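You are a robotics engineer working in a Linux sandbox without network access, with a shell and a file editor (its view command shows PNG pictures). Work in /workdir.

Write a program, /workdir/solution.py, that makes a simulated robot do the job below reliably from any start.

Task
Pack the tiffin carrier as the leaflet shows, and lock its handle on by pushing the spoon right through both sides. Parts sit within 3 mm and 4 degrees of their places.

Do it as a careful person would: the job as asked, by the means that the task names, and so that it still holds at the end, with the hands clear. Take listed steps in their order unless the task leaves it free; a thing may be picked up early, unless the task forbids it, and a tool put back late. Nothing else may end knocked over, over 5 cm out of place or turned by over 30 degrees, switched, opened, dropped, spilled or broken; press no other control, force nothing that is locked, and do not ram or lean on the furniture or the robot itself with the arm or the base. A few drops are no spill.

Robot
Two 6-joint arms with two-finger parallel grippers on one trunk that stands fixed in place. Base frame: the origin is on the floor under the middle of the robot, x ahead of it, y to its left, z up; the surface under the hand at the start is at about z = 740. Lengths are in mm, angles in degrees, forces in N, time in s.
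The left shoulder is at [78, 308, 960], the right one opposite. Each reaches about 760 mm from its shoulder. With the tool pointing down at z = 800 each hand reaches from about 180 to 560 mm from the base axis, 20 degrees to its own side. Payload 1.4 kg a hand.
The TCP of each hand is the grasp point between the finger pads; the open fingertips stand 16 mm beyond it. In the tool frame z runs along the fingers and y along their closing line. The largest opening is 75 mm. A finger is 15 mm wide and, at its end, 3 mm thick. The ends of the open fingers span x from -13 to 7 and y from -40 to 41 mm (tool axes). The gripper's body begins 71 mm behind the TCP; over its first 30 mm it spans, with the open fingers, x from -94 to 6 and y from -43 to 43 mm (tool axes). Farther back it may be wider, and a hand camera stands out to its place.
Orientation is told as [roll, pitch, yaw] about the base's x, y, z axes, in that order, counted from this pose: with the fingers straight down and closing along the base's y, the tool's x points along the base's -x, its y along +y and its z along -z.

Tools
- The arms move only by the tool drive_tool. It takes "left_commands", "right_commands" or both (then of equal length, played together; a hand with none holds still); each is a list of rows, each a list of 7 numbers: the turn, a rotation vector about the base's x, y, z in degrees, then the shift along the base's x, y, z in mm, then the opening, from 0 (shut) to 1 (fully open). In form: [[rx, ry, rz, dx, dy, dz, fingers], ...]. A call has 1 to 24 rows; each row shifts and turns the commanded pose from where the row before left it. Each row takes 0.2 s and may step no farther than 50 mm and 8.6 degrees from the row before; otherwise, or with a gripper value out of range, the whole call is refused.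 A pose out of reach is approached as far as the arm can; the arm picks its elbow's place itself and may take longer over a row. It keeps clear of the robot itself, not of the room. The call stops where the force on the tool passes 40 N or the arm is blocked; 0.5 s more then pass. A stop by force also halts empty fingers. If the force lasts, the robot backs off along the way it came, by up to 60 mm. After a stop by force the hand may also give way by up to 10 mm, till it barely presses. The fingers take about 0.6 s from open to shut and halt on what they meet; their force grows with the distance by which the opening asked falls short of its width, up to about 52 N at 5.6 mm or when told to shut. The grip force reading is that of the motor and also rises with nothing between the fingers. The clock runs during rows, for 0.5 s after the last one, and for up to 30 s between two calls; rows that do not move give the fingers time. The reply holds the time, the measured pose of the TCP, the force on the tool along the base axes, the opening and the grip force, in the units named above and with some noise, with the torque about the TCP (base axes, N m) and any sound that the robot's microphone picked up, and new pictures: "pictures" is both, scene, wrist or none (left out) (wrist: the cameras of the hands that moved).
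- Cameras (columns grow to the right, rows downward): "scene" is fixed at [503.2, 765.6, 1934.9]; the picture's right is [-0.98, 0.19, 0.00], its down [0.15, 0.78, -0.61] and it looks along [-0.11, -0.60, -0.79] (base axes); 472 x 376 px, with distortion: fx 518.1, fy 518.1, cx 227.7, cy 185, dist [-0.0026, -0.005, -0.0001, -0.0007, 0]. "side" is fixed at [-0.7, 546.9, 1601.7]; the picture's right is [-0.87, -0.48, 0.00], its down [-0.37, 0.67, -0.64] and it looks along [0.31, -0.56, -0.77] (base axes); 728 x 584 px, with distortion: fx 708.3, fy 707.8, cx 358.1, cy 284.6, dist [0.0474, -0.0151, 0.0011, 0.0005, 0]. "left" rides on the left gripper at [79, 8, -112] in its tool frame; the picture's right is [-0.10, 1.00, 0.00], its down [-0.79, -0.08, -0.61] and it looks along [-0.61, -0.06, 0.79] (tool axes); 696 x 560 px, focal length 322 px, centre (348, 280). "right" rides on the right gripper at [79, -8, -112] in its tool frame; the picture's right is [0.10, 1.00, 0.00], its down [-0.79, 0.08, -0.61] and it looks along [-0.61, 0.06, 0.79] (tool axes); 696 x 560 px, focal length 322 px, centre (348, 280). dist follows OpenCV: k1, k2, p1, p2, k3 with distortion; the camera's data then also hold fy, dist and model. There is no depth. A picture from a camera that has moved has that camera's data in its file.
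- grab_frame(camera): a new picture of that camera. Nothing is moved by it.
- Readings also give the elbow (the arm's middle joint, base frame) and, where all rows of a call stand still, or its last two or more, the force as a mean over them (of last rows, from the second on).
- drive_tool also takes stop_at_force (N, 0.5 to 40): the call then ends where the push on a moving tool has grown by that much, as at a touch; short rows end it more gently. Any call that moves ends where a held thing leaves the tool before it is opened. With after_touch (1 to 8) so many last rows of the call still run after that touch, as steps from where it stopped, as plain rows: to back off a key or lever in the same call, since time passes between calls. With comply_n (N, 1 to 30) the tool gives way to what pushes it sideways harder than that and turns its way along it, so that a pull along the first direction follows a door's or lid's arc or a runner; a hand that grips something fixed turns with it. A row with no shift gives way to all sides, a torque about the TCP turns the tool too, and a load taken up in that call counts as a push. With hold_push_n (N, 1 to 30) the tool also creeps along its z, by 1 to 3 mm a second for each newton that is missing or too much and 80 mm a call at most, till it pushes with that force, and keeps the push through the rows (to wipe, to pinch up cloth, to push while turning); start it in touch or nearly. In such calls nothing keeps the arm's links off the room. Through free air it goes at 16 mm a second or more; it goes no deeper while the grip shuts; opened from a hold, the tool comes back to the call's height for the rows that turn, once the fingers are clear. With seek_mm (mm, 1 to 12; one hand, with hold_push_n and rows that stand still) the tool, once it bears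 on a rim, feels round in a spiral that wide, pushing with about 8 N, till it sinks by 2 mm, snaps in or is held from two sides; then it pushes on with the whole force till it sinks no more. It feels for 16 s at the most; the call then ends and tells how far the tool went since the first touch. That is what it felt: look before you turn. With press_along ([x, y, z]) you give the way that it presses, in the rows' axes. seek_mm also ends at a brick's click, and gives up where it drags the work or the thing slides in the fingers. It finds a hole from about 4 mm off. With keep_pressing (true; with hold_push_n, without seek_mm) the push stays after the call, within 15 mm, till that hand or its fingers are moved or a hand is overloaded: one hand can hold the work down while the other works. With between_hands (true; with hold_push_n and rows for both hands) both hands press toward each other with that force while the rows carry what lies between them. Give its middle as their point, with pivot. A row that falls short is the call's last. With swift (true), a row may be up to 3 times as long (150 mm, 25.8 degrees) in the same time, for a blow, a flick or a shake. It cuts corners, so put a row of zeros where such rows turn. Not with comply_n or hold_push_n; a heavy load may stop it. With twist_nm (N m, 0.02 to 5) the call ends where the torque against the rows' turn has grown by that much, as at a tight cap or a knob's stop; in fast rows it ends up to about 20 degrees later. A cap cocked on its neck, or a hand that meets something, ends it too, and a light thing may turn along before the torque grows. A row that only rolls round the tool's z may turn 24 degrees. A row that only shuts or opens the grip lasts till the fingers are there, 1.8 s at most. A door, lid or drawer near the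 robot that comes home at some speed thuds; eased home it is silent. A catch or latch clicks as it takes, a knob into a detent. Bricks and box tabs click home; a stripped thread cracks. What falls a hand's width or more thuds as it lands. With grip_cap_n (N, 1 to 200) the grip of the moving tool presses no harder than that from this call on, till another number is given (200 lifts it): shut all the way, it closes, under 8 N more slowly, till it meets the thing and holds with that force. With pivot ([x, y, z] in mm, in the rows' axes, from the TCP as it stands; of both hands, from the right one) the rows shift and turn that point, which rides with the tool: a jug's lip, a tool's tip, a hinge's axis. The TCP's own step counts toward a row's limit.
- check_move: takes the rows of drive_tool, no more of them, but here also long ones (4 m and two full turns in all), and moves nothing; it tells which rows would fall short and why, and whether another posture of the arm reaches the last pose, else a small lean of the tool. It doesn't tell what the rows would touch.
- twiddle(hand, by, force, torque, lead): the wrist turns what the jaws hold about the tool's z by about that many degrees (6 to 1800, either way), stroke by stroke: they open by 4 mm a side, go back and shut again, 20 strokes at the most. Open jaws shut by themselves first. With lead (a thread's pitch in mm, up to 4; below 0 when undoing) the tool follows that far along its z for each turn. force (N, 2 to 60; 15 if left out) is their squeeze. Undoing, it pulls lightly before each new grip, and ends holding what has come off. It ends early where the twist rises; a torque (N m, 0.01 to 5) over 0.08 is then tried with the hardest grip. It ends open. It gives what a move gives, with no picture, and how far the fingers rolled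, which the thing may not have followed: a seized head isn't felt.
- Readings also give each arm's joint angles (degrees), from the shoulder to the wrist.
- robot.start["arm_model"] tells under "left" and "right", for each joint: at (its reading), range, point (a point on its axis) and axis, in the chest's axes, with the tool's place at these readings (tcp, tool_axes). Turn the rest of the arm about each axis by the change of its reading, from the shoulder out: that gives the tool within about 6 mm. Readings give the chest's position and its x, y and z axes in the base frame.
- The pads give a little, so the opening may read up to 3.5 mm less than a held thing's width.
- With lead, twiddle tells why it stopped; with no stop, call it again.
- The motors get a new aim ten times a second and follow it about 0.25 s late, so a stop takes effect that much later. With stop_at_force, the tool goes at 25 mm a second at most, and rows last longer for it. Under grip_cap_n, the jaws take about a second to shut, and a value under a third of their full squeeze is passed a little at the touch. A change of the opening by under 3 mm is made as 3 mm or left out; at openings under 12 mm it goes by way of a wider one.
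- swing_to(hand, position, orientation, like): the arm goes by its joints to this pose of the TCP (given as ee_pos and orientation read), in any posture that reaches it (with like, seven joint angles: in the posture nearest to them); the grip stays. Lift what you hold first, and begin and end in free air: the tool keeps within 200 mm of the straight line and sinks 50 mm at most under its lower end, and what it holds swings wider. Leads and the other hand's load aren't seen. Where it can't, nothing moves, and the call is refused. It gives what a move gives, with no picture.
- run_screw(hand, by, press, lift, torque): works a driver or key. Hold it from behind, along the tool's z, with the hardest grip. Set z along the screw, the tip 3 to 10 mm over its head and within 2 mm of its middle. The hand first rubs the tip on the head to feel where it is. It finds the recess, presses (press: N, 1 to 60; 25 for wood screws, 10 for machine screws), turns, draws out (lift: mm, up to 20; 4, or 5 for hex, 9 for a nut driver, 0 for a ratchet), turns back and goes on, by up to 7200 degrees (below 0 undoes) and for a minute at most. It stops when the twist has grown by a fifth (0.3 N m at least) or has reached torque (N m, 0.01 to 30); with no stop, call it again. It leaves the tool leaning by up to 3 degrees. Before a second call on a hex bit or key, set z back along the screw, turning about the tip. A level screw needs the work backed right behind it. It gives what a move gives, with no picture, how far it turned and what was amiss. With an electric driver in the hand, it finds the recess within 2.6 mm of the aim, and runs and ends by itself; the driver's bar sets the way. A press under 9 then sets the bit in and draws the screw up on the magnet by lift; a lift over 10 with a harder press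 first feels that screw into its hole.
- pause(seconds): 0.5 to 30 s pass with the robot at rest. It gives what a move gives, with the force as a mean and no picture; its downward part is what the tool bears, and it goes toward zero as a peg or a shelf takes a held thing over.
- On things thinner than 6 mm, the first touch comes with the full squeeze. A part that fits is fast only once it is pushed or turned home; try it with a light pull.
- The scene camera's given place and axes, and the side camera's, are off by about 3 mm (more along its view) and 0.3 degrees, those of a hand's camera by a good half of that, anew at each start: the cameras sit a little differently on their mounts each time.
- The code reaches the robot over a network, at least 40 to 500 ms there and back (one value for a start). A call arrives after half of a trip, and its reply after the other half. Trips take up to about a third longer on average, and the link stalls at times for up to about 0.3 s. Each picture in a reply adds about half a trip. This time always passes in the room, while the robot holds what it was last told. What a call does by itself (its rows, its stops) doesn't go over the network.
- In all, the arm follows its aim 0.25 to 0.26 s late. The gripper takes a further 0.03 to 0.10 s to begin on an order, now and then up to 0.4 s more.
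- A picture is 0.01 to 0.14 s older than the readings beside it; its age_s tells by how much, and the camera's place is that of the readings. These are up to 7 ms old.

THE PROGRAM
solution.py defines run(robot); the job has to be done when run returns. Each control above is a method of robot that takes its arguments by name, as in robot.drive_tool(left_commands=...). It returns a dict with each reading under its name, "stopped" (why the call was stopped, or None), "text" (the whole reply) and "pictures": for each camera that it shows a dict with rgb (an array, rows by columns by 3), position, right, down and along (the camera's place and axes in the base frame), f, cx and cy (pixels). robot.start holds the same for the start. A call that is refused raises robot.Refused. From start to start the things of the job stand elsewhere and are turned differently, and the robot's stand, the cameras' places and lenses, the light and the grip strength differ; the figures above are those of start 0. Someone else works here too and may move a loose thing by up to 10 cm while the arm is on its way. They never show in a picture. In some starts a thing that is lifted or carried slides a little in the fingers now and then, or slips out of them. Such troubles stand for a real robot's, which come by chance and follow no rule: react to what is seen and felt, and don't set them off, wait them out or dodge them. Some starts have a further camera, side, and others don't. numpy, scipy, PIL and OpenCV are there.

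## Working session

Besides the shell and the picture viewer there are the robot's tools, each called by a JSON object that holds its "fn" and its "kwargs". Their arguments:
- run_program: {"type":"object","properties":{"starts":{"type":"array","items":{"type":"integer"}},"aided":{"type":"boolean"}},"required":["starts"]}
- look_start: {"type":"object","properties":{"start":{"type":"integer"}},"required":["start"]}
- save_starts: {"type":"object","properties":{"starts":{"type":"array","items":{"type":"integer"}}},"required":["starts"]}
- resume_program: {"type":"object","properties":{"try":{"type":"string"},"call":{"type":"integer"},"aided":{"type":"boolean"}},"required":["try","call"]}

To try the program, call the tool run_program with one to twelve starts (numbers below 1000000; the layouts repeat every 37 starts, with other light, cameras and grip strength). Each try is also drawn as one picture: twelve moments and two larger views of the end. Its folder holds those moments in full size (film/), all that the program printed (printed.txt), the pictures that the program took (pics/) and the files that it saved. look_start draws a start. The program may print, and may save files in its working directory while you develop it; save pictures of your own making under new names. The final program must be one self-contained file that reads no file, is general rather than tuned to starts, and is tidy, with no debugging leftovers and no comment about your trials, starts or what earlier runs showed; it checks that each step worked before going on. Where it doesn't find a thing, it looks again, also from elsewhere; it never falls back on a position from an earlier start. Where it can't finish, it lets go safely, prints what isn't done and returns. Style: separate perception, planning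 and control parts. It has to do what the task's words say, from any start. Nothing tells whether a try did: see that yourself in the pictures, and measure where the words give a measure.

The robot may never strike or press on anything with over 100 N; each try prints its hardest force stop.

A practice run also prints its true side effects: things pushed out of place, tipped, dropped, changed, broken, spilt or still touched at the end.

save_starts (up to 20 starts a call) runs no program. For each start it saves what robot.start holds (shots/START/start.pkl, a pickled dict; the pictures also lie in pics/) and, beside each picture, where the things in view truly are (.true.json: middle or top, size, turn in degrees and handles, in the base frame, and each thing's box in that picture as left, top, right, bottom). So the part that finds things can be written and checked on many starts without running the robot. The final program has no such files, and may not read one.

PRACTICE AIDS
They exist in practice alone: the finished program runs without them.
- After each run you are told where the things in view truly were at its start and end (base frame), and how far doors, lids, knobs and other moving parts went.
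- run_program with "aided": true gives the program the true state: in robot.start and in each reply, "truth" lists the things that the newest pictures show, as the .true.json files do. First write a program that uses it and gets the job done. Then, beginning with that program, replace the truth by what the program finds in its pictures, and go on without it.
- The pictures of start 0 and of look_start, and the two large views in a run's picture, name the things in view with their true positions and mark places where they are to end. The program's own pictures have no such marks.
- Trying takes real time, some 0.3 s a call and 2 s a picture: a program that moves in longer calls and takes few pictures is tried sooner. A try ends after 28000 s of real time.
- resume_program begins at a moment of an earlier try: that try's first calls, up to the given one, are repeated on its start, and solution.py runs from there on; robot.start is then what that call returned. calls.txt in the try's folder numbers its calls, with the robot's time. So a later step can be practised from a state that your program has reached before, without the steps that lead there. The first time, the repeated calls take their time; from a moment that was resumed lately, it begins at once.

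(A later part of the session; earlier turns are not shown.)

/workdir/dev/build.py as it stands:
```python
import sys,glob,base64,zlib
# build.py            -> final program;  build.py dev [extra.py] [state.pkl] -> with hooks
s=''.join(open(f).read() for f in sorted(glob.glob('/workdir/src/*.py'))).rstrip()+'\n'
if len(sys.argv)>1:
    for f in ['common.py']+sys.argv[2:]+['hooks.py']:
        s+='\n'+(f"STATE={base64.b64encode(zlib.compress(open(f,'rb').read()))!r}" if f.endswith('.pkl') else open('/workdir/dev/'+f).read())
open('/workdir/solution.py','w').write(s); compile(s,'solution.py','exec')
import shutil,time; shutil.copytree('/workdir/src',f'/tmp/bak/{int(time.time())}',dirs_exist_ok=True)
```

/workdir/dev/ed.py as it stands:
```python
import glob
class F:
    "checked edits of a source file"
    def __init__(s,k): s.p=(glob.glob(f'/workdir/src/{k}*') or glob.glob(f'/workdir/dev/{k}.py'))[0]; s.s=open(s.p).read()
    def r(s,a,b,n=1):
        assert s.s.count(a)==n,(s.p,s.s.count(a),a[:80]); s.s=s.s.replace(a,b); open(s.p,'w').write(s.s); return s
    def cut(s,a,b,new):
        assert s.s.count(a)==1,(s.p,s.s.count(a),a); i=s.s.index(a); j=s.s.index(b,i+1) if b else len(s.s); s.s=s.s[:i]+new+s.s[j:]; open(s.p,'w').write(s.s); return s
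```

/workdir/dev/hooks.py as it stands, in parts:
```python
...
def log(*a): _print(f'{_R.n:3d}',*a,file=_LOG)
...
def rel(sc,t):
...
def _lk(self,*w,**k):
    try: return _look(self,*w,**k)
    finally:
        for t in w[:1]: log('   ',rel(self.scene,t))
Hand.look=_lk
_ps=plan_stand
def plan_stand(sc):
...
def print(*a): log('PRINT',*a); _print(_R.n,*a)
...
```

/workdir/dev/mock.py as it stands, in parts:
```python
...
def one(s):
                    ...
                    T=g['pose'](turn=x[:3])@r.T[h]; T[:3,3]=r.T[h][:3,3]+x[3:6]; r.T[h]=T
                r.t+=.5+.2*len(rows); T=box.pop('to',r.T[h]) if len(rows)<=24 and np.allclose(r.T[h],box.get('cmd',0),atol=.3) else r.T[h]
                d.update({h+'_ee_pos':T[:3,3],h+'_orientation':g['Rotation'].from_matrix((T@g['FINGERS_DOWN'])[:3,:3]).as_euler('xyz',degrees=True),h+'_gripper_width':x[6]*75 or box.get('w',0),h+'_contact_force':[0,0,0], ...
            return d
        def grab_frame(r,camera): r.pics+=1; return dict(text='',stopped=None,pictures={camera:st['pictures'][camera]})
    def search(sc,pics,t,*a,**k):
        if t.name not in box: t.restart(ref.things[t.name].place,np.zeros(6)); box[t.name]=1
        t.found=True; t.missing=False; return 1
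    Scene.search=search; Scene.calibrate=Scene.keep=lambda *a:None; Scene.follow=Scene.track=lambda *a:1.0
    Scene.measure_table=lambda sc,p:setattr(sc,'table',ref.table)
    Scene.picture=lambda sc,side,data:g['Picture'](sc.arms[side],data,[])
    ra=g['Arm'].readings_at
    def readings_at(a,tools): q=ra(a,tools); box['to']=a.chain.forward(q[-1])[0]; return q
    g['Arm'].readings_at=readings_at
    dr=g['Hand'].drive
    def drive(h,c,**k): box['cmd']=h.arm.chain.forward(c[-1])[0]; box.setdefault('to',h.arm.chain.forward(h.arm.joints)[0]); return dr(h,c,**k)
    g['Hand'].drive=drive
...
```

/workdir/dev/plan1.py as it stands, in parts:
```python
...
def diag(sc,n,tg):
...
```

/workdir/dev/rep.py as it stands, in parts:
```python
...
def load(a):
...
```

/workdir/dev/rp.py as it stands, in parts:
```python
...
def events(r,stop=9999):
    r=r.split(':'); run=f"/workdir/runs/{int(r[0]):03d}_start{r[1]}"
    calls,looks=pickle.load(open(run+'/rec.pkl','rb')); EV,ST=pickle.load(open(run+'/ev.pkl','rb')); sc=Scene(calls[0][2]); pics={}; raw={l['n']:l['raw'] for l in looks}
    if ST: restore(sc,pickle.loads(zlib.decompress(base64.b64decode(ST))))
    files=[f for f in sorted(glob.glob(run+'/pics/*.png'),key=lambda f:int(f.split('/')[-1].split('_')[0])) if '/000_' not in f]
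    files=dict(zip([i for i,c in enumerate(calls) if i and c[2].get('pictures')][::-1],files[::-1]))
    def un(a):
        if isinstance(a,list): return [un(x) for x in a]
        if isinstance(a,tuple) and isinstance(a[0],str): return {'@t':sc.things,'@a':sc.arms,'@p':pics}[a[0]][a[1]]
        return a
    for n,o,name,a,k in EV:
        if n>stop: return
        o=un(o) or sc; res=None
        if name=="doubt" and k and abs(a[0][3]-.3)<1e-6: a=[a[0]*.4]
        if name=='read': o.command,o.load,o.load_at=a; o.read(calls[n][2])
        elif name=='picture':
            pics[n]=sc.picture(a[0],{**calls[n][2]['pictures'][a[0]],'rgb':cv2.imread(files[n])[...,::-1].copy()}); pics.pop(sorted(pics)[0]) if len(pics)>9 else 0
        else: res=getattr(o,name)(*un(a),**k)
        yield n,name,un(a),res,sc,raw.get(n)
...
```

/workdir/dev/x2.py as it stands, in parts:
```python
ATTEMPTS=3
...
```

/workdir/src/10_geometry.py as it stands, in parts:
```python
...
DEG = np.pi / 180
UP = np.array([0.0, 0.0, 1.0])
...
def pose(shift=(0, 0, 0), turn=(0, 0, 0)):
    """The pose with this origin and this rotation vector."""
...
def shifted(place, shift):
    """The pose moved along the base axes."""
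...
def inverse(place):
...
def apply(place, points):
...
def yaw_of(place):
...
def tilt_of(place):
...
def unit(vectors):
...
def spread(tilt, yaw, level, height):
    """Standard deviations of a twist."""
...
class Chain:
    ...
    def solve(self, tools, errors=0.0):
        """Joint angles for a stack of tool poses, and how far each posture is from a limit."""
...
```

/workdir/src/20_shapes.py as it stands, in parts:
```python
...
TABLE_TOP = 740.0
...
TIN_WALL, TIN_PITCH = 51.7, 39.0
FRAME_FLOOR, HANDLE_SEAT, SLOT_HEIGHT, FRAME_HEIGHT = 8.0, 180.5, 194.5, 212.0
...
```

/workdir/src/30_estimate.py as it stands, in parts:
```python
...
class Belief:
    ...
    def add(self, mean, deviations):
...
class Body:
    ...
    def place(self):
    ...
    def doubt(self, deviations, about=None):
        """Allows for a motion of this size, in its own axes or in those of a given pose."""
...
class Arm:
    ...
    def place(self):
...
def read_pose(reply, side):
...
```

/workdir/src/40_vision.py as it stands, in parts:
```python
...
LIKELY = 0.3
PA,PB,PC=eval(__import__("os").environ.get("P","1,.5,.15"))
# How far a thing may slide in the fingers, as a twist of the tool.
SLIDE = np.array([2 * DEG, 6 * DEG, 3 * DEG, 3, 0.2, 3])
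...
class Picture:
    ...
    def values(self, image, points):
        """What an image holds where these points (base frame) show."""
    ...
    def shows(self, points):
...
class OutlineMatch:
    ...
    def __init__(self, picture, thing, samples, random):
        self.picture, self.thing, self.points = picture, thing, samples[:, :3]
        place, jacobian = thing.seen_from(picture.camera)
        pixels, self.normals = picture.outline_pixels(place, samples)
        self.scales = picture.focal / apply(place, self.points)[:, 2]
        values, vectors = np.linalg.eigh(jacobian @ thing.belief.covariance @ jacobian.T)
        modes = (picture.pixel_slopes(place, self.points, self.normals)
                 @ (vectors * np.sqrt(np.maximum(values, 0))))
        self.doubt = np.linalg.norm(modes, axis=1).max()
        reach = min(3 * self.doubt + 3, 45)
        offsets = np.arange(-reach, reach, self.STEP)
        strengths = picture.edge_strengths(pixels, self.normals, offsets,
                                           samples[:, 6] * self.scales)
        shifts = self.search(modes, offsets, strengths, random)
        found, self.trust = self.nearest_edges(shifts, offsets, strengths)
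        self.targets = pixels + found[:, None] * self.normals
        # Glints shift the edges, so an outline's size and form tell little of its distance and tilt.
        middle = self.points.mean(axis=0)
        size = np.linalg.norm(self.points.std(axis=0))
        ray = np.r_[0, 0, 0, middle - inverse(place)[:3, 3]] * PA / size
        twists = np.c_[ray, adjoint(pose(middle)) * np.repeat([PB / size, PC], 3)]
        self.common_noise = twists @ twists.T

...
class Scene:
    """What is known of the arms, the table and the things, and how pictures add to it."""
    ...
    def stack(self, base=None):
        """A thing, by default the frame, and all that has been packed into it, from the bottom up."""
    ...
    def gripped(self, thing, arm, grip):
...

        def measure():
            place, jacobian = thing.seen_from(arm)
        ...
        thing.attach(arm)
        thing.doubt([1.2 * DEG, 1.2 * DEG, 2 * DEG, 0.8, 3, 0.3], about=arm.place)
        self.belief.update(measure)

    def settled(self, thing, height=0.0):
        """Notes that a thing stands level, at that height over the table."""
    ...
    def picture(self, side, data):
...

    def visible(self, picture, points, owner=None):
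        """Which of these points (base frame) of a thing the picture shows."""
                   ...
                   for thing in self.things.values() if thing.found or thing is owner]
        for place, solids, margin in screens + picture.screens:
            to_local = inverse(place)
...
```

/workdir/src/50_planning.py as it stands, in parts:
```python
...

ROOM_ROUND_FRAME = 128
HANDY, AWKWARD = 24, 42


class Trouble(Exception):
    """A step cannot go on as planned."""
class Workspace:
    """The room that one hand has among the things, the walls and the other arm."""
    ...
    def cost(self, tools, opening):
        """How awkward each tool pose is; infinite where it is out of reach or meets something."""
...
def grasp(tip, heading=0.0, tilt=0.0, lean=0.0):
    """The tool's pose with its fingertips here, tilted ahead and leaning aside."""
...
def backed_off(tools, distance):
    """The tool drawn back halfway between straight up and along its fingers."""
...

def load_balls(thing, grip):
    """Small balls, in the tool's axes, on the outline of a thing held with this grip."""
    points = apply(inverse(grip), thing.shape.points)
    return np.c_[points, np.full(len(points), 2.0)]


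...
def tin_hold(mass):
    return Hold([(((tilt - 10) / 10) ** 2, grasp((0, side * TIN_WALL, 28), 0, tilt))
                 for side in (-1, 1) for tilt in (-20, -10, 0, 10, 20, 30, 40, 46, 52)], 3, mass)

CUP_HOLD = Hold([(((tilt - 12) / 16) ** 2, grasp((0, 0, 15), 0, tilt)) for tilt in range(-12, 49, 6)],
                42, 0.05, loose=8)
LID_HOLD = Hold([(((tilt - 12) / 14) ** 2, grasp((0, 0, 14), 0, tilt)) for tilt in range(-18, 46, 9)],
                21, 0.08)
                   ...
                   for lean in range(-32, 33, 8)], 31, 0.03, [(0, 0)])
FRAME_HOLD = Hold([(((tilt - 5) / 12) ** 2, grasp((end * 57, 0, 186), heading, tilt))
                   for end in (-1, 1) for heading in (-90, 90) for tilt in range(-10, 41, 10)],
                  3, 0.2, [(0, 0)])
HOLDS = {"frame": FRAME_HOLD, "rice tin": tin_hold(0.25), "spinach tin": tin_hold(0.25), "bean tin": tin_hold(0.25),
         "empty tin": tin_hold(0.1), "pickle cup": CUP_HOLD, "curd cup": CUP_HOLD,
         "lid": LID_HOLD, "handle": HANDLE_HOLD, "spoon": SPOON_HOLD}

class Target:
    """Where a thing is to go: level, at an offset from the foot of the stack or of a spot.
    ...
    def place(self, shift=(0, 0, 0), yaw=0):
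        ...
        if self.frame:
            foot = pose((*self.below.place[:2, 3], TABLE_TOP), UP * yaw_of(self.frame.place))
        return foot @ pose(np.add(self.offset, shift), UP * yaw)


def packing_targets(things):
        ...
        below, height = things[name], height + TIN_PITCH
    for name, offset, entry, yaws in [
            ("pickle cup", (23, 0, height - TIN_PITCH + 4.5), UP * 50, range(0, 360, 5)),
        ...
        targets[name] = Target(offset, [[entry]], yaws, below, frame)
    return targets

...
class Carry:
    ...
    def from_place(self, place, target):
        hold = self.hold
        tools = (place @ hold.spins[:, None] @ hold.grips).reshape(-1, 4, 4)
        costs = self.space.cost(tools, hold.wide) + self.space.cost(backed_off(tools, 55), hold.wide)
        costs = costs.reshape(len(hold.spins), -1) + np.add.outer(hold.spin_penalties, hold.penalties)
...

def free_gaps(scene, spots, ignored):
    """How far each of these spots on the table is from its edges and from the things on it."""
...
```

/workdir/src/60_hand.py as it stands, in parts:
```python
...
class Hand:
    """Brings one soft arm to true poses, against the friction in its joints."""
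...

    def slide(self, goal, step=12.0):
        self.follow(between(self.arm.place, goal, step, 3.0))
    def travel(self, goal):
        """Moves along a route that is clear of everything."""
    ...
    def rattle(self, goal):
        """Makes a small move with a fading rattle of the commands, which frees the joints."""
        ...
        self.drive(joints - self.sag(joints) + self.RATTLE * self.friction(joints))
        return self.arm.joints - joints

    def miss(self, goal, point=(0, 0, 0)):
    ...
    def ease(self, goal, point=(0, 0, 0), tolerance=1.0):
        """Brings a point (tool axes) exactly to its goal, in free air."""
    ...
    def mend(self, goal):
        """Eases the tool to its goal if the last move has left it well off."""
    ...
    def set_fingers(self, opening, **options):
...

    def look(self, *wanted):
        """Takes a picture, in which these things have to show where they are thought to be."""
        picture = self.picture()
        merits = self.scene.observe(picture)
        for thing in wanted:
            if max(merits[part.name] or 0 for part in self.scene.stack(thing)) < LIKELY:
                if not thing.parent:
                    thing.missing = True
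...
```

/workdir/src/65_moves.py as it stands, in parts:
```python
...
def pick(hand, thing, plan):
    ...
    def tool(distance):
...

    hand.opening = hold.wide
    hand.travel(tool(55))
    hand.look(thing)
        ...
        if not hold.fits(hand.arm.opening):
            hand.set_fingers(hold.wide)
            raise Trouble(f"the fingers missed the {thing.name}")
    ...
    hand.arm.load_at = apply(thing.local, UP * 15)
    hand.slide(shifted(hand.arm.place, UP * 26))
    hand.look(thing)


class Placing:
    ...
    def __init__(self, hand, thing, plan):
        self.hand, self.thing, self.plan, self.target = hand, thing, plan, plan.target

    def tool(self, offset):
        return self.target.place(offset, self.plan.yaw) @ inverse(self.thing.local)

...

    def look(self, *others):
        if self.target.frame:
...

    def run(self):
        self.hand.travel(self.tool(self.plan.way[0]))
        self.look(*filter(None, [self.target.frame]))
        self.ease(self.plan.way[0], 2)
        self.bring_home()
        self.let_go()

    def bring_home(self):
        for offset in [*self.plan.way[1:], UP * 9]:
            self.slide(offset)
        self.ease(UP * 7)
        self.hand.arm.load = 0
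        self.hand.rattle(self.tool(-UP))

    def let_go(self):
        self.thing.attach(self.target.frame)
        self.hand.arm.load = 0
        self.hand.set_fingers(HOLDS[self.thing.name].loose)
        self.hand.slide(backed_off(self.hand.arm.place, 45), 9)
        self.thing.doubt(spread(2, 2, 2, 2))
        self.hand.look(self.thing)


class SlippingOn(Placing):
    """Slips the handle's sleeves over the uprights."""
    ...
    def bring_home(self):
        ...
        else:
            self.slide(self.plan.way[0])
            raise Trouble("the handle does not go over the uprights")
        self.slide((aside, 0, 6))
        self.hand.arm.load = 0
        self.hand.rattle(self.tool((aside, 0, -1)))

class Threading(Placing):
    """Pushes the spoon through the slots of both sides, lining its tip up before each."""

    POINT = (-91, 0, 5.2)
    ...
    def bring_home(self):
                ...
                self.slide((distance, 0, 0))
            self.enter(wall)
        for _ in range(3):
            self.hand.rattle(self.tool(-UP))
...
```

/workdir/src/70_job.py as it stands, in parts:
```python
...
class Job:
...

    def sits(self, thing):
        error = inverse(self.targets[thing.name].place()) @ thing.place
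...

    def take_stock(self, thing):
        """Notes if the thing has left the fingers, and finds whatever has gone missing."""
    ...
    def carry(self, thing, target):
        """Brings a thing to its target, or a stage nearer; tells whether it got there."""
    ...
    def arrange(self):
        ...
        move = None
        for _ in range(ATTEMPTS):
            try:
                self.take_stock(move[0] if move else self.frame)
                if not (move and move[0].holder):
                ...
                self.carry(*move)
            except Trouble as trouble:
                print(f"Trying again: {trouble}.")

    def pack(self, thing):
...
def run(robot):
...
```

```bash
cd /workdir/dev && cat > mass.py <<'E'
from rp import *
def data(r):
    q=r.split(':'); run=f"/workdir/runs/{int(q[0]):03d}_start{q[1]}"
    calls,_=pickle.load(open(run+'/rec.pkl','rb')); EV,_=pickle.load(open(run+'/ev.pkl','rb')); sc=Scene(calls[0][2]); held=None; rows=[]
    for n,o,name,a,k in EV:
        if name=='gripped': held=a[0][1]
        if name=='read' and o[1]=='right' and len(calls[n][1].get('right_commands',[]))==11:
            R=np.array(calls[n][1]['right_commands'])
            if np.linalg.norm(R[3,3:6]+R[4,3:6])>.5*np.linalg.norm(R[3,3:6]) or (R[0,6]==0 and not a[1]): continue
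            arm=sc.arms['right']; j=arm.chain.solve(read_pose(calls[n][2],'right')[None])[0][0]; w=arm.chain.weight_torques
            rows.append((held if a[1] else None,j-a[0],Hand.COMPLIANCE*(w(j,1,a[2])-w(j)),w(j),j,n))
    return rows
def one(r):
    rows=data(r); names=list(dict.fromkeys(h for h,*_ in rows if h))
    A=np.vstack([np.c_[np.eye(6),np.diag(t*Hand.COMPLIANCE)[:,1:],np.outer(d,[h==m for m in names])] for h,e,d,t,*_ in rows]); b=np.hstack([e for h,e,*_ in rows])
    x=np.linalg.lstsq(A,b,rcond=None)[0]
    return f"{r} n{len(rows)} bias {x[:6]} g {x[6:11]} "+' '.join(f'{m[:4]} {v:.2f}' for m,v in zip(names,x[11:]))+f" res {(A@x-b).reshape(-1,6).std(0)}"
for r in sys.argv[1:]: print(one(r))
for h,e,d,t,j,n in data('16:21')[8:34]: print(n,(h or '-')[:4],e-d*{'rice tin':.27,'spinach tin':.22,'frame':.25}.get(h,0),j.round().astype(int))
E
python3 mass.py 15:1 15:17 16:21 16:5
```

```text
15:1 n70 bias [ 0.08  0.94  0.81 -0.02  0.08  0.02] g [   -0.11    -0.17    -0.04     0.02 -3167.22] spoo 0.02 fram 0.25 res [ 0.12  0.16  0.22  0.22  0.14  0.14]
15:17 n33 bias [-0.02  0.32 -2.49  0.32  0.05 -0.11] g [    0.02     0.62    -0.06    -0.03 14889.86] spoo 0.04 fram 0.27 res [ 0.07  0.16  0.27  0.21  0.11  0.11]
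16:21 n52 bias [ 0.01  0.64 -0.20 -0.42 -0.07 -0.21] g [     -0.07       0.15      -0.03      -0.07 -397951.45] fram 0.21 rice 0.27 spin 0.25 bean 0.19 empt 0.08 pick 0.05 res [ 0.12  0.18  0.24  0.27  0.14  0.12]
16:5 n42 bias [-0.07  0.32  0.80 -0.11 -0.19 -0.34] g [    -0.05     -0.11     -0.07     -0.26 -21491.55] rice 0.30 spin 0.18 empt 0.08 pick 0.09 res [ 0.15  0.20  0.31  0.31  0.14  0.15]
50 - [ 0.08  0.00  0.19 -0.48  0.06 -0.03] [ 63  45  94  -1  78 -12]
51 - [ 0.20 -0.07  0.15 -0.73  0.14  0.18] [ 63  45  94  -1  79 -12]
52 - [ 0.08 -0.06 -0.04 -0.98  0.07  0.05] [ 63  45  94  -1  78 -12]
53 - [ 0.16 -0.13 -0.18 -1.00  0.11  0.01] [ 63  45  94  -1  79 -12]
59 rice [ 0.10  0.25  0.23 -0.31 -0.20  0.05] [ 52  23 127  -9 104  16]
60 rice [ 0.10  0.16  0.37 -0.93 -0.00 -0.03] [ 52  23 126 -10 104  16]
61 rice [ 0.07  0.14  0.38 -0.34 -0.28 -0.00] [ 52  23 126  -9 104  16]
62 rice [ 0.17  0.15  0.49 -1.01 -0.10  0.10] [ 53  23 126 -10 104  16]
69 rice [ 0.24  0.19  0.31 -0.52  0.04  0.14] [ 41  26 124 -13  96   6]
70 rice [ 0.12  0.12  0.63 -0.92  0.04 -0.12] [ 41  26 125 -13  96   6]
71 rice [ 0.18  0.14  0.53 -0.64  0.19 -0.02] [ 41  26 125 -13  96   6]
72 rice [-0.02  0.17  0.14 -0.33 -0.08 -0.11] [ 41  26 124 -13  96   6]
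83 - [-0.04  0.19  0.31 -0.24 -0.22 -0.04] [ 32   5 148  18  82 -47]
89 spin [-0.20 -0.10  0.39 -0.22 -0.27 -0.08] [ 48  28  98  42  86 -26]
90 spin [-0.08  0.02  0.48 -0.42 -0.27 -0.07] [ 49  28  98  42  86 -26]
97 spin [-0.17  0.17  0.37 -0.39 -0.25 -0.33] [ 39  32  94  43  84 -36]
98 spin [ 0.04  0.21  0.25 -0.33 -0.17 -0.08] [ 39  32  94  43  84 -36]
99 spin [ 0.06  0.21  0.20 -0.27 -0.15 -0.17] [ 39  32  94  43  84 -36]
100 spin [ 0.00  0.35  0.39 -0.07 -0.12 -0.17] [ 39  32  95  43  84 -36]
111 - [-0.06  0.04  0.41 -0.59 -0.34 -0.20] [ 47  57  72   8  93   6]
112 - [-0.06  0.22 -0.42  0.43 -0.07  0.11] [ 47  57  71  10  94   6]
113 - [-0.07  0.09  0.97 -0.99 -0.11 -0.13] [ 47  57  73   8  94   6]
114 - [-0.04  0.27  0.29 -0.10 -0.38  0.01] [ 47  57  72   9  94   6]
120 bean [-0.07  0.70  0.84  0.61 -0.78  0.19] [  53   13  117    9  106   19]
121 bean [ 0.19  0.77  0.80  0.47 -0.75  0.31] [  53   13  118   10  106   19]
122 bean [ 0.04  0.76  0.98  0.40 -0.54  0.14] [  53   13  118   10  106   19]
```

```bash
cd /workdir/dev && cat > /tmp/e.py <<'E'
import sys; sys.path.insert(0,'/workdir/dev')
from ed import F
v=F('40')
v.r('PA,PB,PC=eval(__import__("os").environ.get("P","1,.5,.15"))\n','')
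v.r("* PA / size","/ size").r("[PB / size, PC]","[0.5 / size, 0.15]")
v.r("""        thing.doubt([1.2 * DEG, 1.2 * DEG, 2 * DEG, 0.8, 3, 0.3], about=arm.place)
""","""        thing.doubt([1.2 * DEG, 1.2 * DEG, 2 * DEG, 1, 3, 0.3],
                    about=pose(arm.place[:3, 3], UP * yaw_of(arm.place)))
""")
v.cut("    def visible(self, picture","        for place, solids, margin in screens +",'''    def visible(self, picture, points, owner):
        """Which of these points (base frame) of a thing the picture shows."""
        shown = picture.shows(points)
        shown[shown] = self.unhidden(picture.camera.place[:3, 3], points[shown], owner, picture.screens)
        return shown

    def unhidden(self, eye, points, owner, screens=()):
        """Which of these points of a thing no thing or further screen hides from the eye."""
        shown = np.ones(len(points), bool)
        things = [(thing.place, thing.shape.solids, -0.5 if thing is owner else 0.5)
                  for thing in self.things.values() if thing.found or thing is owner]
''')
v.r("in screens + picture.screens:","in [*things, *screens]:")
p=F('50')
p.r("""grasp((0, side * TIN_WALL, 28), 0, tilt))
                 for side""","""
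                  grasp((0, side * 51.2, 39), 0, tilt) @ pose((3, 0, 11 / math.cos(tilt * DEG))))
                 for side""").r("(((tilt - 10) / 10) ** 2, \n","(((tilt - 10) / 9) ** 2,\n")
p.r("end * 57, 0, 186","end * 56.5, 0, 186").r("3, 0.2, [(0, 0)])","3, 0.25, [(0, 0)])").r("42, 0.05, loose","42, 0.06, loose")
p.cut('HOLDS = {','         "lid": LID_HOLD','''HOLDS = {"frame": FRAME_HOLD, "rice tin": tin_hold(0.27), "spinach tin": tin_hold(0.22),
         "bean tin": tin_hold(0.21), "empty tin": tin_hold(0.08),
         "pickle cup": CUP_HOLD, "curd cup": CUP_HOLD,
''')
p.r("""            foot = pose((*self.below.place[:2, 3], TABLE_TOP), UP * yaw_of(self.frame.place))
        return foot @ pose(np.add(self.offset, shift), UP * yaw)
""",'''            # The parts nest with some play, which is used to keep them near the frame's axis.
            middle = self.below.place[:2, 3]
            inward = apply(self.frame.place, UP * self.offset[2])[:2] - middle
            middle = middle + unit(inward) * min(np.linalg.norm(inward), NESTING_PLAY)
            foot = pose((*middle, self.frame.place[2, 3]), UP * yaw_of(self.frame.place))
        return foot @ pose(np.add(self.offset, shift), UP * yaw)

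    def entered_by(self, thing):
        """Whether a thing is on the last straight stretch to its place in the frame."""
        offset, entry = apply(inverse(self.place()), thing.place[:3, 3]), np.array(self.ways[-1][-1])
        nearest = entry * np.clip(offset @ entry / (entry @ entry), 0, 1)
        return bool(self.frame) and math.dist(offset, nearest) < 10
''')
p.r("ROOM_ROUND_FRAME = 128\n","ROOM_ROUND_FRAME = 128\nNESTING_PLAY = 1.2\n")
p.cut("    for name, offset, entry, yaws in [","    return targets",'''    for name, x in (("pickle cup", 24), ("curd cup", -24)):
        targets[name] = Target((x, 0, height - TIN_PITCH + 4.5), [[UP * 50]], below=below, frame=frame)
    targets["lid"] = Target(UP * height, [[UP * 58]], below=below, frame=frame)
    targets["handle"] = Target(UP * HANDLE_SEAT, [[UP * 42]], (0, 180), frame, frame)
    targets["spoon"] = Target((17, 0, SLOT_HEIGHT - 5.2), [[(150, 0, 0)]], (0,), frame, frame)
''')
p.r("""        hold = self.hold
        tools =""","""        hold = self.hold
        opening = hold.loose if self.thing.parent else hold.wide
        tools =""").r("self.space.cost(tools, hold.wide) + self.space.cost(backed_off(tools, 55), hold.wide)","self.space.cost(tools, opening) + self.space.cost(backed_off(tools, 55), opening)")
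p.r("\n\n\n\ndef load_balls","\n\n\ndef load_balls")
p.r("def free_gaps(",'''def plan_view(scene, side, thing):
    """A tool pose from which the hand's camera sees a thing well, and from a new direction."""
    arm, points = scene.arms[side], apply(thing.place, thing.shape.outline[:, :3])
    middle = points.mean(axis=0)
    choices = np.array(list(itertools.product(range(-120, 121, 15), range(-10, 61, 14), (170, 210, 250))))
    tools = np.array([grasp(middle, heading, tilt) @ pose((0.36 * distance - 79, 0, 128 - 0.93 * distance))
                      for heading, tilt, distance in choices])
    eyes = (tools @ arm.mount)[:, :3, 3]
    change = np.linalg.norm(unit(eyes - middle) - unit(arm.camera.place[:3, 3] - middle), axis=1)
    costs = (2 * Workspace(scene, side).cost(tools, 75) + choices[:, 1] / 8 + choices[:, 2] / 15
             + 15 * abs(change - 0.55))
    if costs.min() == np.inf:
        raise Trouble(f"the {side} hand cannot get a view of the {thing.name}")
    return tools[min(np.argsort(costs)[:40], key=lambda index: (
        costs[index] - 25 * scene.unhidden(eyes[index], points, thing).mean()))]


def free_gaps(''')
h=F('60')
h.r("""        return self.arm.joints - joints
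""","""        return self.arm.joints + self.scene.belief.mean[self.arm.play] * self.arm.pull - joints
""")
h.r('''"""Takes a picture, in which these things have to show where they are thought to be."""''','''"""Takes a picture; unless hidden, these things have to show where they are thought to be."""''')
h.r("""            if max(merits[part.name] or 0 for part in self.scene.stack(thing)) < LIKELY:
""","""            seen = [merits[part.name] for part in self.scene.stack(thing)]
            if max(filter(None, seen), default=1) < LIKELY:
""")
m=F('65')
m.r("    hand.opening = hold.wide\n","    hand.opening = opening = hold.loose if thing.parent else hold.wide\n").r("hand.set_fingers(hold.wide)","hand.set_fingers(opening)")
m.r("""    hand.slide(shifted(hand.arm.place, UP * 26))
    hand.look(thing)
""","""    if not plan.target.entered_by(thing):
        hand.slide(shifted(hand.arm.place, UP * 26))
        hand.look(thing)
""")
m.r("""plan, plan.target

""","""plan, plan.target
        self.yaw = plan.yaw

""").r("place(offset, self.plan.yaw)","place(offset, self.yaw)")
m.cut("    def look(self, *others)","    def slide(self",'''    def look(self, *wanted):
        if self.target.frame:
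            self.target.frame.doubt(spread(0, 0.3, 0.3, 0))
        self.thing.doubt(0.04 * SLIDE, about=self.hand.arm.place)
        self.hand.look(*wanted)

''')
m.cut("    def run(self)","        self.ease(UP * 7)",'''    def run(self):
        if not self.target.entered_by(self.thing):
            self.bring_near()
        elif not self.thing.shape.symmetry:
            self.yaw = yaw_of(inverse(self.target.place()) @ self.thing.place)
        self.bring_home()
        self.let_go()

    def bring_near(self):
        self.hand.travel(self.tool(self.plan.way[0]))
        self.look(self.thing, self.target.frame or self.thing)
        self.hand.mend(self.tool(self.plan.way[0]))
        for offset in self.plan.way[1:]:
            self.slide(offset)

    def bring_home(self):
        self.slide(UP * 9)
''')
m.r("""        self.thing.doubt(spread(2, 2, 2, 2))
        self.hand.look(self.thing)
""","""        self.thing.doubt(spread(2, 2, 2, 2))
        if self.target.frame:
            self.target.frame.doubt(spread(0, 1, 1, 0))
        self.hand.look()
""")
m.r("""    def bring_home(self):
        self.slide(UP * (self.CLEAR + 5))
""","""    def bring_home(self):
        if self.offset()[2] > self.CLEAR - 3:
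            self.enter()
        aside = self.offset() * (1, 1, 0)
        self.slide(aside + UP * 6)
        self.hand.arm.load = 0
        self.hand.rattle(self.tool(aside - UP))

    def enter(self):
        self.slide(UP * (self.CLEAR + 5))
""")
m.cut("""                break
        else:
            self.slide(self.plan.way[0])""","\n\nclass Threading",'''                return
        self.slide(self.plan.way[0])
        raise Trouble("the handle does not go over the uprights")
''')
m.r("            self.enter(wall)\n","            if self.offset()[0] > wall - 9:\n                self.enter(wall)\n")
j=F('70')
j.cut("    def sits(self","    def take_stock",'''    def inspect(self, thing):
        """Takes a close look at a thing with the nearer hand."""
        hand = min(self.hands.values(), key=lambda hand: math.dist(hand.arm.place[:3, 3], thing.place[:3, 3]))
        hand.opening = hand.FULL_OPENING
        hand.travel(plan_view(self.scene, hand.side, thing))
        hand.look(thing)

    def sits(self, thing, tolerance):
        """Looks whether a thing that has been packed lies level and at its place."""
        self.inspect(thing)
        target = self.targets[thing.name]
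        error = inverse(target.place()) @ thing.place
        if abs(error[2, 3]) > 1.5 + tolerance or tilt_of(error) > 1 + tolerance:
            return False
        if not thing.shape.symmetry:
            self.scene.settled(thing, target.offset[2])
        return math.dist(target.place()[:2, 3], thing.place[:2, 3]) < tolerance

''')
j.cut("        for _ in range(ATTEMPTS):\n            try:\n                self.take_stock(thing)","            except Trouble as trouble:\n                print(f\"Trying again: {trouble}.\")\n        raise",'''        for tolerance in np.linspace(1.6, 2.8, ATTEMPTS):
            try:
                self.take_stock(thing)
                if self.carry(thing, target) and self.sits(thing, tolerance):
                    return
''')
k=F('hooks')
k.r("for t in w[:1]: log","for t in [t for t in self.scene.things.values() if isinstance(t.parent,Arm)] or w[:1]: log")
k.r("_ps=plan_stand",'''_sits=Job.sits
def _si(self,t,tol):
    ok=_sits(self,t,tol); log('SITS',ok,(inverse(self.targets[t.name].place())@t.place)[:3,3],rel(self.scene,t)); return ok
Job.sits=_si
_rattle=Hand.rattle
def _ra(self,goal,*a,**k):
    e=_rattle(self,goal,*a,**k); log('rattle',(e*100).round().astype(int),self.arm.place[:3,3]-goal[:3,3]); return e
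Hand.rattle=_ra
_ps=plan_stand''')
F('rp').r('''        if name=="doubt" and k and abs(a[0][3]-.3)<1e-6: a=[a[0]*.4]\n''','')
E
python3 /tmp/e.py && echo "ATTEMPTS=4" > x2.py && cd .. && python3 dev/build.py dev x2.py && timeout 200 python3 dev/mock.py 21 5
```

```text
21 cpu0 sim6 p2  TypeError: 'float' object is not iterable
5 cpu0 sim5 p2  TypeError: 'float' object is not iterable
```

```bash
cd /workdir && sed -i 's/Scene.follow=Scene.track=lambda/Scene.track=lambda/' dev/mock.py && timeout 300 python3 dev/mock.py 21 5
```

```text
21 cpu13 sim494 p106 fr:r20 ri:l34 sp:r27 be:l31 em:r20 pi:r58 cu:r33 li:r22 ha:r38 ha:r16 ha:r16 ha:r16 sol.Trouble: the handle would not go into its place
5 cpu14 sim530 p113 li:r25 fr:l28 ri:l28 sp:r26 be:l24 em:r21 pi:r39 cu:r44 li:r28 ha:l26 ha:r19 ha:r19 ha:r19 sol.Trouble: the handle would not go into its place
```

```bash
cd /workdir && grep -E "SITS|PLAN (pi|cu|ha)" /tmp/mock/21/log.txt | cut -c1-110
```

```text
 67 SITS True [-0.3  0.1  0.0] rice t est [-0.3  0.1  8.0] tilt 0.0
 96 SITS True [ 0.9  0.8  0.0] spinac est [  0.9   0.8  47.0] tilt 0.0
125 SITS True [ 1.3 -0.8  0.0] bean t est [ 1.3 -0.8 86.0] tilt 0.0
157 SITS True [ 1.1  0.8  0.0] empty  est [   1.1    0.8  125.0] tilt 0.0
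157 PLAN pickle cup right 58 direct yaw 180 tilt 0 way [  0.0   0.0  50.0] cpu 3.0
170 PLAN pickle cup right 46 direct yaw 180 tilt 0 way [  0.0   0.0  50.0] cpu 0.0
184 SITS True [ 1.1  0.5  0.0] pickle est [  25.2    0.5  129.5] tilt 0.0
184 PLAN curd cup right 33 direct yaw 180 tilt 36 way [  0.0   0.0  50.0] cpu 0.1
198 PLAN curd cup right 24 direct yaw 180 tilt 36 way [  0.0   0.0  50.0] cpu 0.0
213 SITS True [-0.0  1.3  0.0] curd c est [-22.8   2.0 129.5] tilt 0.0
240 SITS True [ 1.3  0.5  0.0] lid est [   2.2    0.8  164.0] tilt 0.0
240 PLAN handle right 38 direct yaw 180 tilt 64 way [  0.0   0.0  42.0] cpu 0.0
253 PLAN handle right 18 direct yaw 180 tilt 64 way [  0.0   0.0  42.0] cpu 0.0
274 SITS False [ 1.8  1.5 -1.8] handle est [   1.8    1.5  178.7] tilt 0.1
274 PLAN handle right 16 direct yaw 180 tilt 40 way [  0.0   0.0  42.0] cpu 0.0
285 PLAN handle right 10 direct yaw 180 tilt 40 way [  0.0   0.0  42.0] cpu 0.0
293 SITS False [ 2.6  2.7 -1.7] handle est [   2.6    2.7  178.8] tilt 0.1
293 PLAN handle right 16 direct yaw 180 tilt 40 way [  0.0   0.0  42.0] cpu 0.0
304 PLAN handle right 11 direct yaw 180 tilt 40 way [  0.0   0.0  42.0] cpu 0.0
312 SITS False [ 3.5  4.0 -1.7] handle est [   3.5    4.0  178.8] tilt 0.1
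312 PLAN handle right 16 direct yaw 180 tilt 40 way [  0.0   0.0  42.0] cpu 0.0
323 PLAN handle right 11 direct yaw 180 tilt 40 way [  0.0   0.0  42.0] cpu 0.0
331 SITS False [ 4.4  5.3 -1.7] handle est [   4.4    5.3  178.8] tilt 0.1
```

```bash
cd /workdir && python3 - <<'E'
import sys; sys.path.insert(0,'/workdir/dev')
from ed import F
F('65').r("        aside = self.offset() * (1, 1, 0)\n","").r("aside + UP * 6","UP * 6").r("self.tool(aside - UP)","self.tool(-UP)")
F('mock').r("def readings_at(a,tools): q","def readings_at(a,tools): a.belief.mean[a.play]=0; q")
E
python3 dev/build.py dev x2.py && timeout 300 python3 dev/mock.py 21 5
```

```text
21 cpu14 sim339 p102 fr:r20 ri:l34 sp:r27 be:l31 em:r20 pi:r60 cu:r32 li:r22 ha:r38 sp:r24 
5 cpu11 sim374 p109 li:r25 fr:l28 ri:l28 sp:r26 be:l24 em:r22 pi:r37 cu:r44 li:r27 ha:l26 sp:r32 
```

{"fn": "run_program", "kwargs": {"starts": [21,5,4,17], "aided": true}}

```text
start 21: the program ran to its end; ended at 432 s after 215 calls; force stops 0; side effects: none; picture: runs/017_start21/film.png
truly, at the start (base frame, mm): tiffin frame middle [438.0, -68.0, 846.0], turned -85.0 degrees; rice tin middle [343.0, 180.0, 762.0], turned -118.0 degrees; spinach tin middle [299.0, -205.0, 762.0], turned 179.0 degrees; bean tin middle [520.0, 89.0, 762.0], turned 105.0 degrees; empty tin middle [443.0, -308.0, 762.0], turned 15.0 degrees; curd cup middle [317.0, -305.0, 753.0], turned -2.0 degrees; pickle cup middle [266.0, -379.0, 753.0], turned 92.0 degrees; tiffin lid middle [277.0, -15.0, 753.0], turned 50.0 degrees; tiffin handle middle [536.0, 217.0, 774.0], turned 19.0 degrees; locking spoon middle [556.0, -127.0, 760.0], turned -90.0 degrees; spoon rest middle [556.0, -114.0, 750.0], turned -90.0 degrees
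truly, at the end (base frame, mm): tiffin frame middle [436.0, -75.0, 846.0], turned -126.0 degrees; rice tin middle [435.0, -75.0, 770.0], turned -159.0 degrees; spinach tin middle [435.0, -75.0, 809.0], turned 173.0 degrees; bean tin middle [435.0, -75.0, 848.0], turned 94.0 degrees; empty tin middle [435.0, -74.0, 887.0], turned 86.0 degrees; curd cup middle [317.0, -305.0, 753.0], turned -2.0 degrees; pickle cup middle [424.0, -93.0, 885.0], turned -124.0 degrees; tiffin lid middle [277.0, -15.0, 753.0], turned 50.0 degrees; tiffin handle middle [536.0, 217.0, 774.0], turned 19.0 degrees; locking spoon middle [556.0, -127.0, 760.0], turned -90.0 degrees; spoon rest middle [556.0, -114.0, 750.0], turned -90.0 degrees; tiffin leaflet middle [716.0, -76.0, 873.0], turned -93.0 degrees
55 Trying again: something holds the right hand back.
209 Trying again: the pickle cup is not where it was.
211 Trying again: the pickle cup is not where it was.
213 Trying again: the pickle cup is not where it was.
215 Trying again: the pickle cup is not where it was.
<run_path>.Trouble: the pickle cup would not go into its place

start 5: the program ran to its end; ended at 312 s after 131 calls; force stops 0; side effects: none; picture: runs/017_start5/film.png
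truly, at the start (base frame, mm): tiffin frame middle [526.0, 7.0, 846.0], turned -90.0 degrees; rice tin middle [391.0, 207.0, 762.0], turned 43.0 degrees; spinach tin middle [325.0, -139.0, 762.0], turned 176.0 degrees; bean tin middle [542.0, 154.0, 762.0], turned -88.0 degrees; empty tin middle [492.0, -156.0, 762.0], turned 129.0 degrees; curd cup middle [561.0, -333.0, 753.0], turned 152.0 degrees; pickle cup middle [365.0, -278.0, 753.0], turned -45.0 degrees; tiffin lid middle [383.0, 16.0, 753.0], turned -93.0 degrees; tiffin handle middle [568.0, 265.0, 774.0], turned -158.0 degrees; locking spoon middle [629.0, -136.0, 760.0], turned -95.0 degrees; spoon rest middle [630.0, -124.0, 750.0], turned -95.0 degrees
truly, at the end (base frame, mm): tiffin frame middle [420.0, -24.0, 846.0], turned -116.0 degrees; rice tin middle [391.0, 207.0, 762.0], turned 43.0 degrees; spinach tin middle [325.0, -139.0, 762.0], turned 176.0 degrees; bean tin middle [542.0, 154.0, 762.0], turned -88.0 degrees; empty tin middle [492.0, -156.0, 762.0], turned 129.0 degrees; curd cup middle [561.0, -333.0, 753.0], turned 152.0 degrees; pickle cup middle [365.0, -278.0, 753.0], turned -45.0 degrees; tiffin lid middle [349.0, 93.0, 753.0], turned -84.0 degrees; tiffin handle middle [568.0, 265.0, 774.0], turned -158.0 degrees; locking spoon middle [629.0, -136.0, 760.0], turned -95.0 degrees; spoon rest middle [630.0, -124.0, 750.0], turned -95.0 degrees
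77 Trying again: something holds the right hand back.
98 Trying again: something holds the right hand back.
113 Trying again: something holds the right hand back.
131 Trying again: something holds the right hand back.
<run_path>.Trouble: the rice tin would not go into its place

start 4: the program ran to its end; ended at 588 s after 262 calls; force stops 0; side effects: none; picture: runs/017_start4/film.png
truly, at the start (base frame, mm): tiffin frame middle [399.0, -22.0, 846.0], turned -89.0 degrees; rice tin middle [264.0, 231.0, 762.0], turned -70.0 degrees; spinach tin middle [260.0, -108.0, 762.0], turned -85.0 degrees; bean tin middle [505.0, 113.0, 762.0], turned -97.0 degrees; empty tin middle [425.0, -167.0, 762.0], turned -88.0 degrees; curd cup middle [219.0, -277.0, 753.0], turned -73.0 degrees; pickle cup middle [304.0, -203.0, 753.0], turned 91.0 degrees; tiffin lid middle [260.0, 84.0, 753.0], turned -78.0 degrees; tiffin handle middle [448.0, 239.0, 774.0], turned 30.0 degrees; locking spoon middle [544.0, -165.0, 760.0], turned -88.0 degrees; spoon rest middle [544.0, -153.0, 750.0], turned -88.0 degrees; tiffin leaflet middle [679.0, -41.0, 873.0], turned -91.0 degrees
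truly, at the end (base frame, mm): tiffin frame middle [404.0, -26.0, 846.0], turned -87.0 degrees; rice tin middle [404.0, -26.0, 770.0], turned -46.0 degrees; spinach tin middle [403.0, -25.0, 809.0], turned 10.0 degrees; bean tin middle [404.0, -26.0, 848.0], turned -98.0 degrees; empty tin middle [404.0, -26.0, 887.0], turned -84.0 degrees; curd cup middle [219.0, -277.0, 753.0], turned -73.0 degrees; pickle cup middle [408.0, -50.0, 885.0], turned 86.0 degrees; tiffin lid middle [260.0, 84.0, 753.0], turned -78.0 degrees; tiffin handle middle [448.0, 239.0, 774.0], turned 30.0 degrees; locking spoon middle [544.0, -165.0, 760.0], turned -88.0 degrees; spoon rest middle [544.0, -153.0, 750.0], turned -88.0 degrees; tiffin leaflet middle [679.0, -41.0, 873.0], turned -91.0 degrees
262 Trying again: the pickle cup is not where it was.
<run_path>.Trouble: the pickle cup would not go into its place

start 17: the program ran to its end; ended at 948 s after 527 calls; force stops 0; side effects: none; picture: runs/017_start17/film.png
truly, at the start (base frame, mm): tiffin frame middle [398.0, -142.0, 846.0], turned 99.0 degrees; rice tin middle [242.0, 148.0, 762.0], turned -91.0 degrees; spinach tin middle [238.0, -213.0, 762.0], turned 154.0 degrees; bean tin middle [485.0, 54.0, 762.0], turned -7.0 degrees; empty tin middle [409.0, -286.0, 762.0], turned -96.0 degrees; curd cup middle [530.0, -421.0, 753.0], turned 15.0 degrees; pickle cup middle [335.0, -465.0, 753.0], turned 49.0 degrees; tiffin lid middle [249.0, -65.0, 753.0], turned -92.0 degrees; tiffin handle middle [365.0, 75.0, 774.0], turned -106.0 degrees; locking spoon middle [510.0, -230.0, 760.0], turned -90.0 degrees; spoon rest middle [510.0, -218.0, 750.0], turned -90.0 degrees; tiffin leaflet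 middle [672.0, -82.0, 873.0], turned -90.0 degrees
truly, at the end (base frame, mm): tiffin frame middle [391.0, -92.0, 846.0], turned 53.0 degrees; rice tin middle [391.0, -92.0, 770.0], turned -105.0 degrees; spinach tin middle [391.0, -91.0, 809.0], turned 129.0 degrees; bean tin middle [391.0, -92.0, 848.0], turned -42.0 degrees; empty tin middle [392.0, -92.0, 887.0], turned -42.0 degrees; curd cup middle [405.0, -73.0, 885.0], turned 79.0 degrees; pickle cup middle [377.0, -112.0, 885.0], turned 173.0 degrees; tiffin lid middle [392.0, -91.0, 917.0], turned -157.0 degrees; tiffin handle middle [391.0, -91.0, 954.0], turned -126.0 degrees; locking spoon middle [380.0, -107.0, 931.0], turned -125.0 degrees; spoon rest middle [510.0, -218.0, 750.0], turned -90.0 degrees; tiffin leaflet middle [672.0, -82.0, 873.0], turned -90.0 degrees
477 Trying again: the spoon does not go into the slot.
508 Trying again: the spoon is not where it was.
```

```bash
cd /workdir && for s in 21 4 17; do echo == $s; W=150 dev/lg 17:$s 0 999 'SITS|PLAN.*cpu [0-9]\.[1-9]|END|PRINT' | sed -E 's/ fr \[.*//; s/cpu.*//; s/direct//; s/ way.*//'; done
```

```text
== 21
 40 PLAN rice tin right 36  yaw 160 tilt 40
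 55 PRINT Trying again: something holds the right hand back.
 55 PLAN rice tin right 36  yaw 160 tilt 40
 71 PLAN rice tin right 20  yaw 160 tilt 41
 90 SITS True [-0.5 -0.4 0] rice t est [-0.5 -0.4 30] tilt 0.1 true [-0.8 -0.6 30] tilt 0 z [8 52]
 90 PLAN spinach tin right 27  yaw 200 tilt 10
101 PLAN spinach tin right 21  yaw 200 tilt 10
119 SITS True [-1 -0.3 0] spinac est [-0.9 -0.3 69] tilt 0.1 true [-0.8 -0.6 69] tilt 0 z [47 91]
119 PLAN bean tin right 32  yaw 155 tilt 40
133 PLAN bean tin right 15  yaw 155 tilt 40
151 SITS True [1 -0.9 0.3] bean t est [1 -0.9 108.3] tilt 0 true [0.6 -0.8 108] tilt 0 z [86 130]
151 PLAN empty tin right 20  yaw 180 tilt 20
166 PLAN empty tin right 16  yaw 185 tilt 20
181 SITS True [-0.3 -0.7 0] empty est [-0.1 -0.8 147] tilt 0.1 true [-0.2 -1.4 147] tilt 0 z [125 169]
181 PLAN pickle cup right 40  yaw 180 tilt 12
209 PRINT Trying again: the pickle cup is not where it was.
209 PLAN pickle cup right 35  yaw 180 tilt 6
211 PRINT Trying again: the pickle cup is not where it was.
211 PLAN pickle cup right 35  yaw 180 tilt 6
213 PRINT Trying again: the pickle cup is not where it was.
213 PLAN pickle cup right 35  yaw 180 tilt 6
215 PRINT Trying again: the pickle cup is not where it was.
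215 END sim 431.4 real 445 
== 4
 28 PLAN rice tin left 41  yaw 20 tilt 10
 48 SITS True [-0.8 0.1 0.1] rice t est [-0.8 0.2 30.1] tilt 0.1 true [-1 1 30] tilt 0 z [8 52]
 48 PLAN spinach tin right 27  yaw 200 tilt 0
 61 PLAN spinach tin right 19  yaw 200 tilt 1
 76 SITS False [1.8 -2.6 2.3] spinac est [0.8 -1.4 71.2] tilt 4.3 true [0.1 -1 71] tilt 4 z [43 98]
 76 PLAN spinach tin left 32  yaw 340 tilt 10
 87 PLAN spinach tin left 20  yaw 340 tilt 10
 96 SITS True [-0.7 -0.9 0.1] spinac est [-0.7 -0.9 69.1] tilt 0 true [-1 -1 69] tilt 0 z [47 91]
 96 PLAN bean tin left 24  yaw 335 tilt 10
109 PLAN bean tin left 19  yaw 335 tilt 10
126 SITS True [-0.3 -0.7 0.1] bean t est [-0.4 -0.6 108.1] tilt 0.1 true [-1 0 108] tilt 0 z [86 130]
126 PLAN empty tin right 21  yaw 180 tilt 20
138 PLAN empty tin right 15  yaw 180 tilt 20
158 SITS False [0.1 -1.6 0.2] empty est [0.1 -1.6 147.2] tilt 0 true [-0 -1 147] tilt 0 z [125 169]
158 PLAN empty tin right 18  yaw 180 tilt 20
169 PLAN empty tin right 12  yaw 180 tilt 20
182 SITS True [0.7 -0.9 0.9] empty est [0.4 -0.9 147.9] tilt 0.6 true [0.9 -1.1 149] tilt 3 z [123 174]
182 PLAN pickle cup left 31  yaw 5 tilt 36
213 SITS False [3.1 0.3 3.8] pickle est [27 0.3 146.4] tilt 0.1 true [27.1 0.6 145] tilt 0 z [132 158]
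213 PLAN pickle cup left 29  yaw 5 tilt 36
234 SITS False [2.1 2.5 3.6] pickle est [26.1 2.5 146.1] tilt 0.1 true [26.2 2.6 145] tilt 0 z [132 158]
234 PLAN pickle cup left 29  yaw 5 tilt 36
257 SITS False [4 5.3 0.3] pickle est [28 5.3 142.8] tilt 0 true [24.2 2.7 145] tilt 0 z [132 158]
257 PLAN pickle cup left 30  yaw 5 tilt 36
262 PRINT Trying again: the pickle cup is not where it was.
262 END sim 587.9 real 600 
== 17
 43 PLAN rice tin right 38  yaw 160 tilt 10
 56 PLAN rice tin right 27  yaw 160 tilt 10
 75 SITS True [-0.6 0.4 0] rice t est [-0.6 0.4 30] tilt 0 true [-0.6 0.8 30] tilt 0 z [8 52]
 75 PLAN spinach tin right 28  yaw 160 tilt 10
 88 PLAN spinach tin right 22  yaw 160 tilt 10
105 SITS True [-0.3 0.1 0.2] spinac est [-0.3 0.1 69.2] tilt 0 true [-0.6 0.8 69] tilt 0 z [47 91]
105 PLAN bean tin left 29  yaw 330 tilt 0
116 PLAN bean tin left 20  yaw 330 tilt 1
133 SITS True [0.3 0.6 0.1] bean t est [0.3 0.6 108.1] tilt 0 true [0.8 0.6 108] tilt 0 z [86 130]
133 PLAN empty tin right 19  yaw 180 tilt 20
145 PLAN empty tin right 14  yaw 180 tilt 20
161 SITS True [-1.2 -0.4 0.1] empty est [-1.2 -0.4 147.1] tilt 0.2 true [-0.8 -0.6 147] tilt 0 z [125 169]
161 PLAN pickle cup right 73 via [285 45] yaw 75 tilt 30
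173 PLAN pickle cup right 65 via [285 45] yaw 75 tilt 30
183 PLAN pickle cup right 36  yaw 180 tilt 6
209 SITS True [-0.2 -0.2 0.7] pickle est [23.8 -0.3 143.2] tilt 0.1 true [24.4 0.4 145] tilt 0 z [132 158]
209 PLAN curd cup right 31  yaw 180 tilt 36
235 SITS False [-1.5 1.3 3.3] curd c est [-25.5 1.3 145.8] tilt 0.2 true [-24.8 1.8 145] tilt 0 z [132 158]
235 PLAN curd cup right 23  yaw 180 tilt 36
253 SITS False [-2.1 1.5 3.6] curd c est [-26.1 1.4 146.1] tilt 0.5 true [-26.2 2 145] tilt 0 z [132 158]
253 PLAN curd cup right 24  yaw 180 tilt 36
275 SITS False [-4.6 2.8 0.4] curd c est [-28.6 2.8 142.9] tilt 0 true [-25.6 1.2 145] tilt 0 z [132 158]
275 PLAN curd cup right 25  yaw 180 tilt 36
294 SITS True [-2.3 -1 0.9] curd c est [-26.3 -1 143.4] tilt 0 true [-23.6 0.2 145] tilt 0 z [132 158]
294 PLAN lid right 23  yaw 160 tilt 27
317 SITS False [-1.6 0.3 0.4] lid est [-1.6 0.3 177.4] tilt 0.1 true [-1.4 0.2 177] tilt 0 z [164 189]
317 PLAN lid right 18  yaw 160 tilt 27
336 SITS True [-1.5 0.8 0.5] lid est [-1.4 0.8 177.5] tilt 0.1 true [-1.2 1.6 177] tilt 0 z [164 189]
336 PLAN handle right 22  yaw 180 tilt 40
381 SITS True [-1 0.8 0] handle est [-0.9 0.7 215] tilt 0.3 true [-0.6 0.8 214] tilt 0 z [180 249] yaw 0.1/0
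381 PLAN spoon right 25  yaw 0 tilt 25
477 PRINT Trying again: the spoon does not go into the slot.
492 SITS False [3.4 1.8 -2.4] spoon est [20.3 1.8 191] tilt 0.9 true [20 0 191] tilt 0 z [187 195] yaw -1.1/0
492 PLAN spoon right 20  yaw 0 tilt 33
508 PRINT Trying again: the spoon is not where it was.
508 PLAN spoon right 20  yaw 0 tilt 33
527 SITS True [0.2 -0.2 -2] spoon est [17.3 -0.3 191.3] tilt 1.7 true [18.6 0.2 191] tilt 0 z [187 195] yaw 1.9/2
527 END sim 947.7 real 1067 
```

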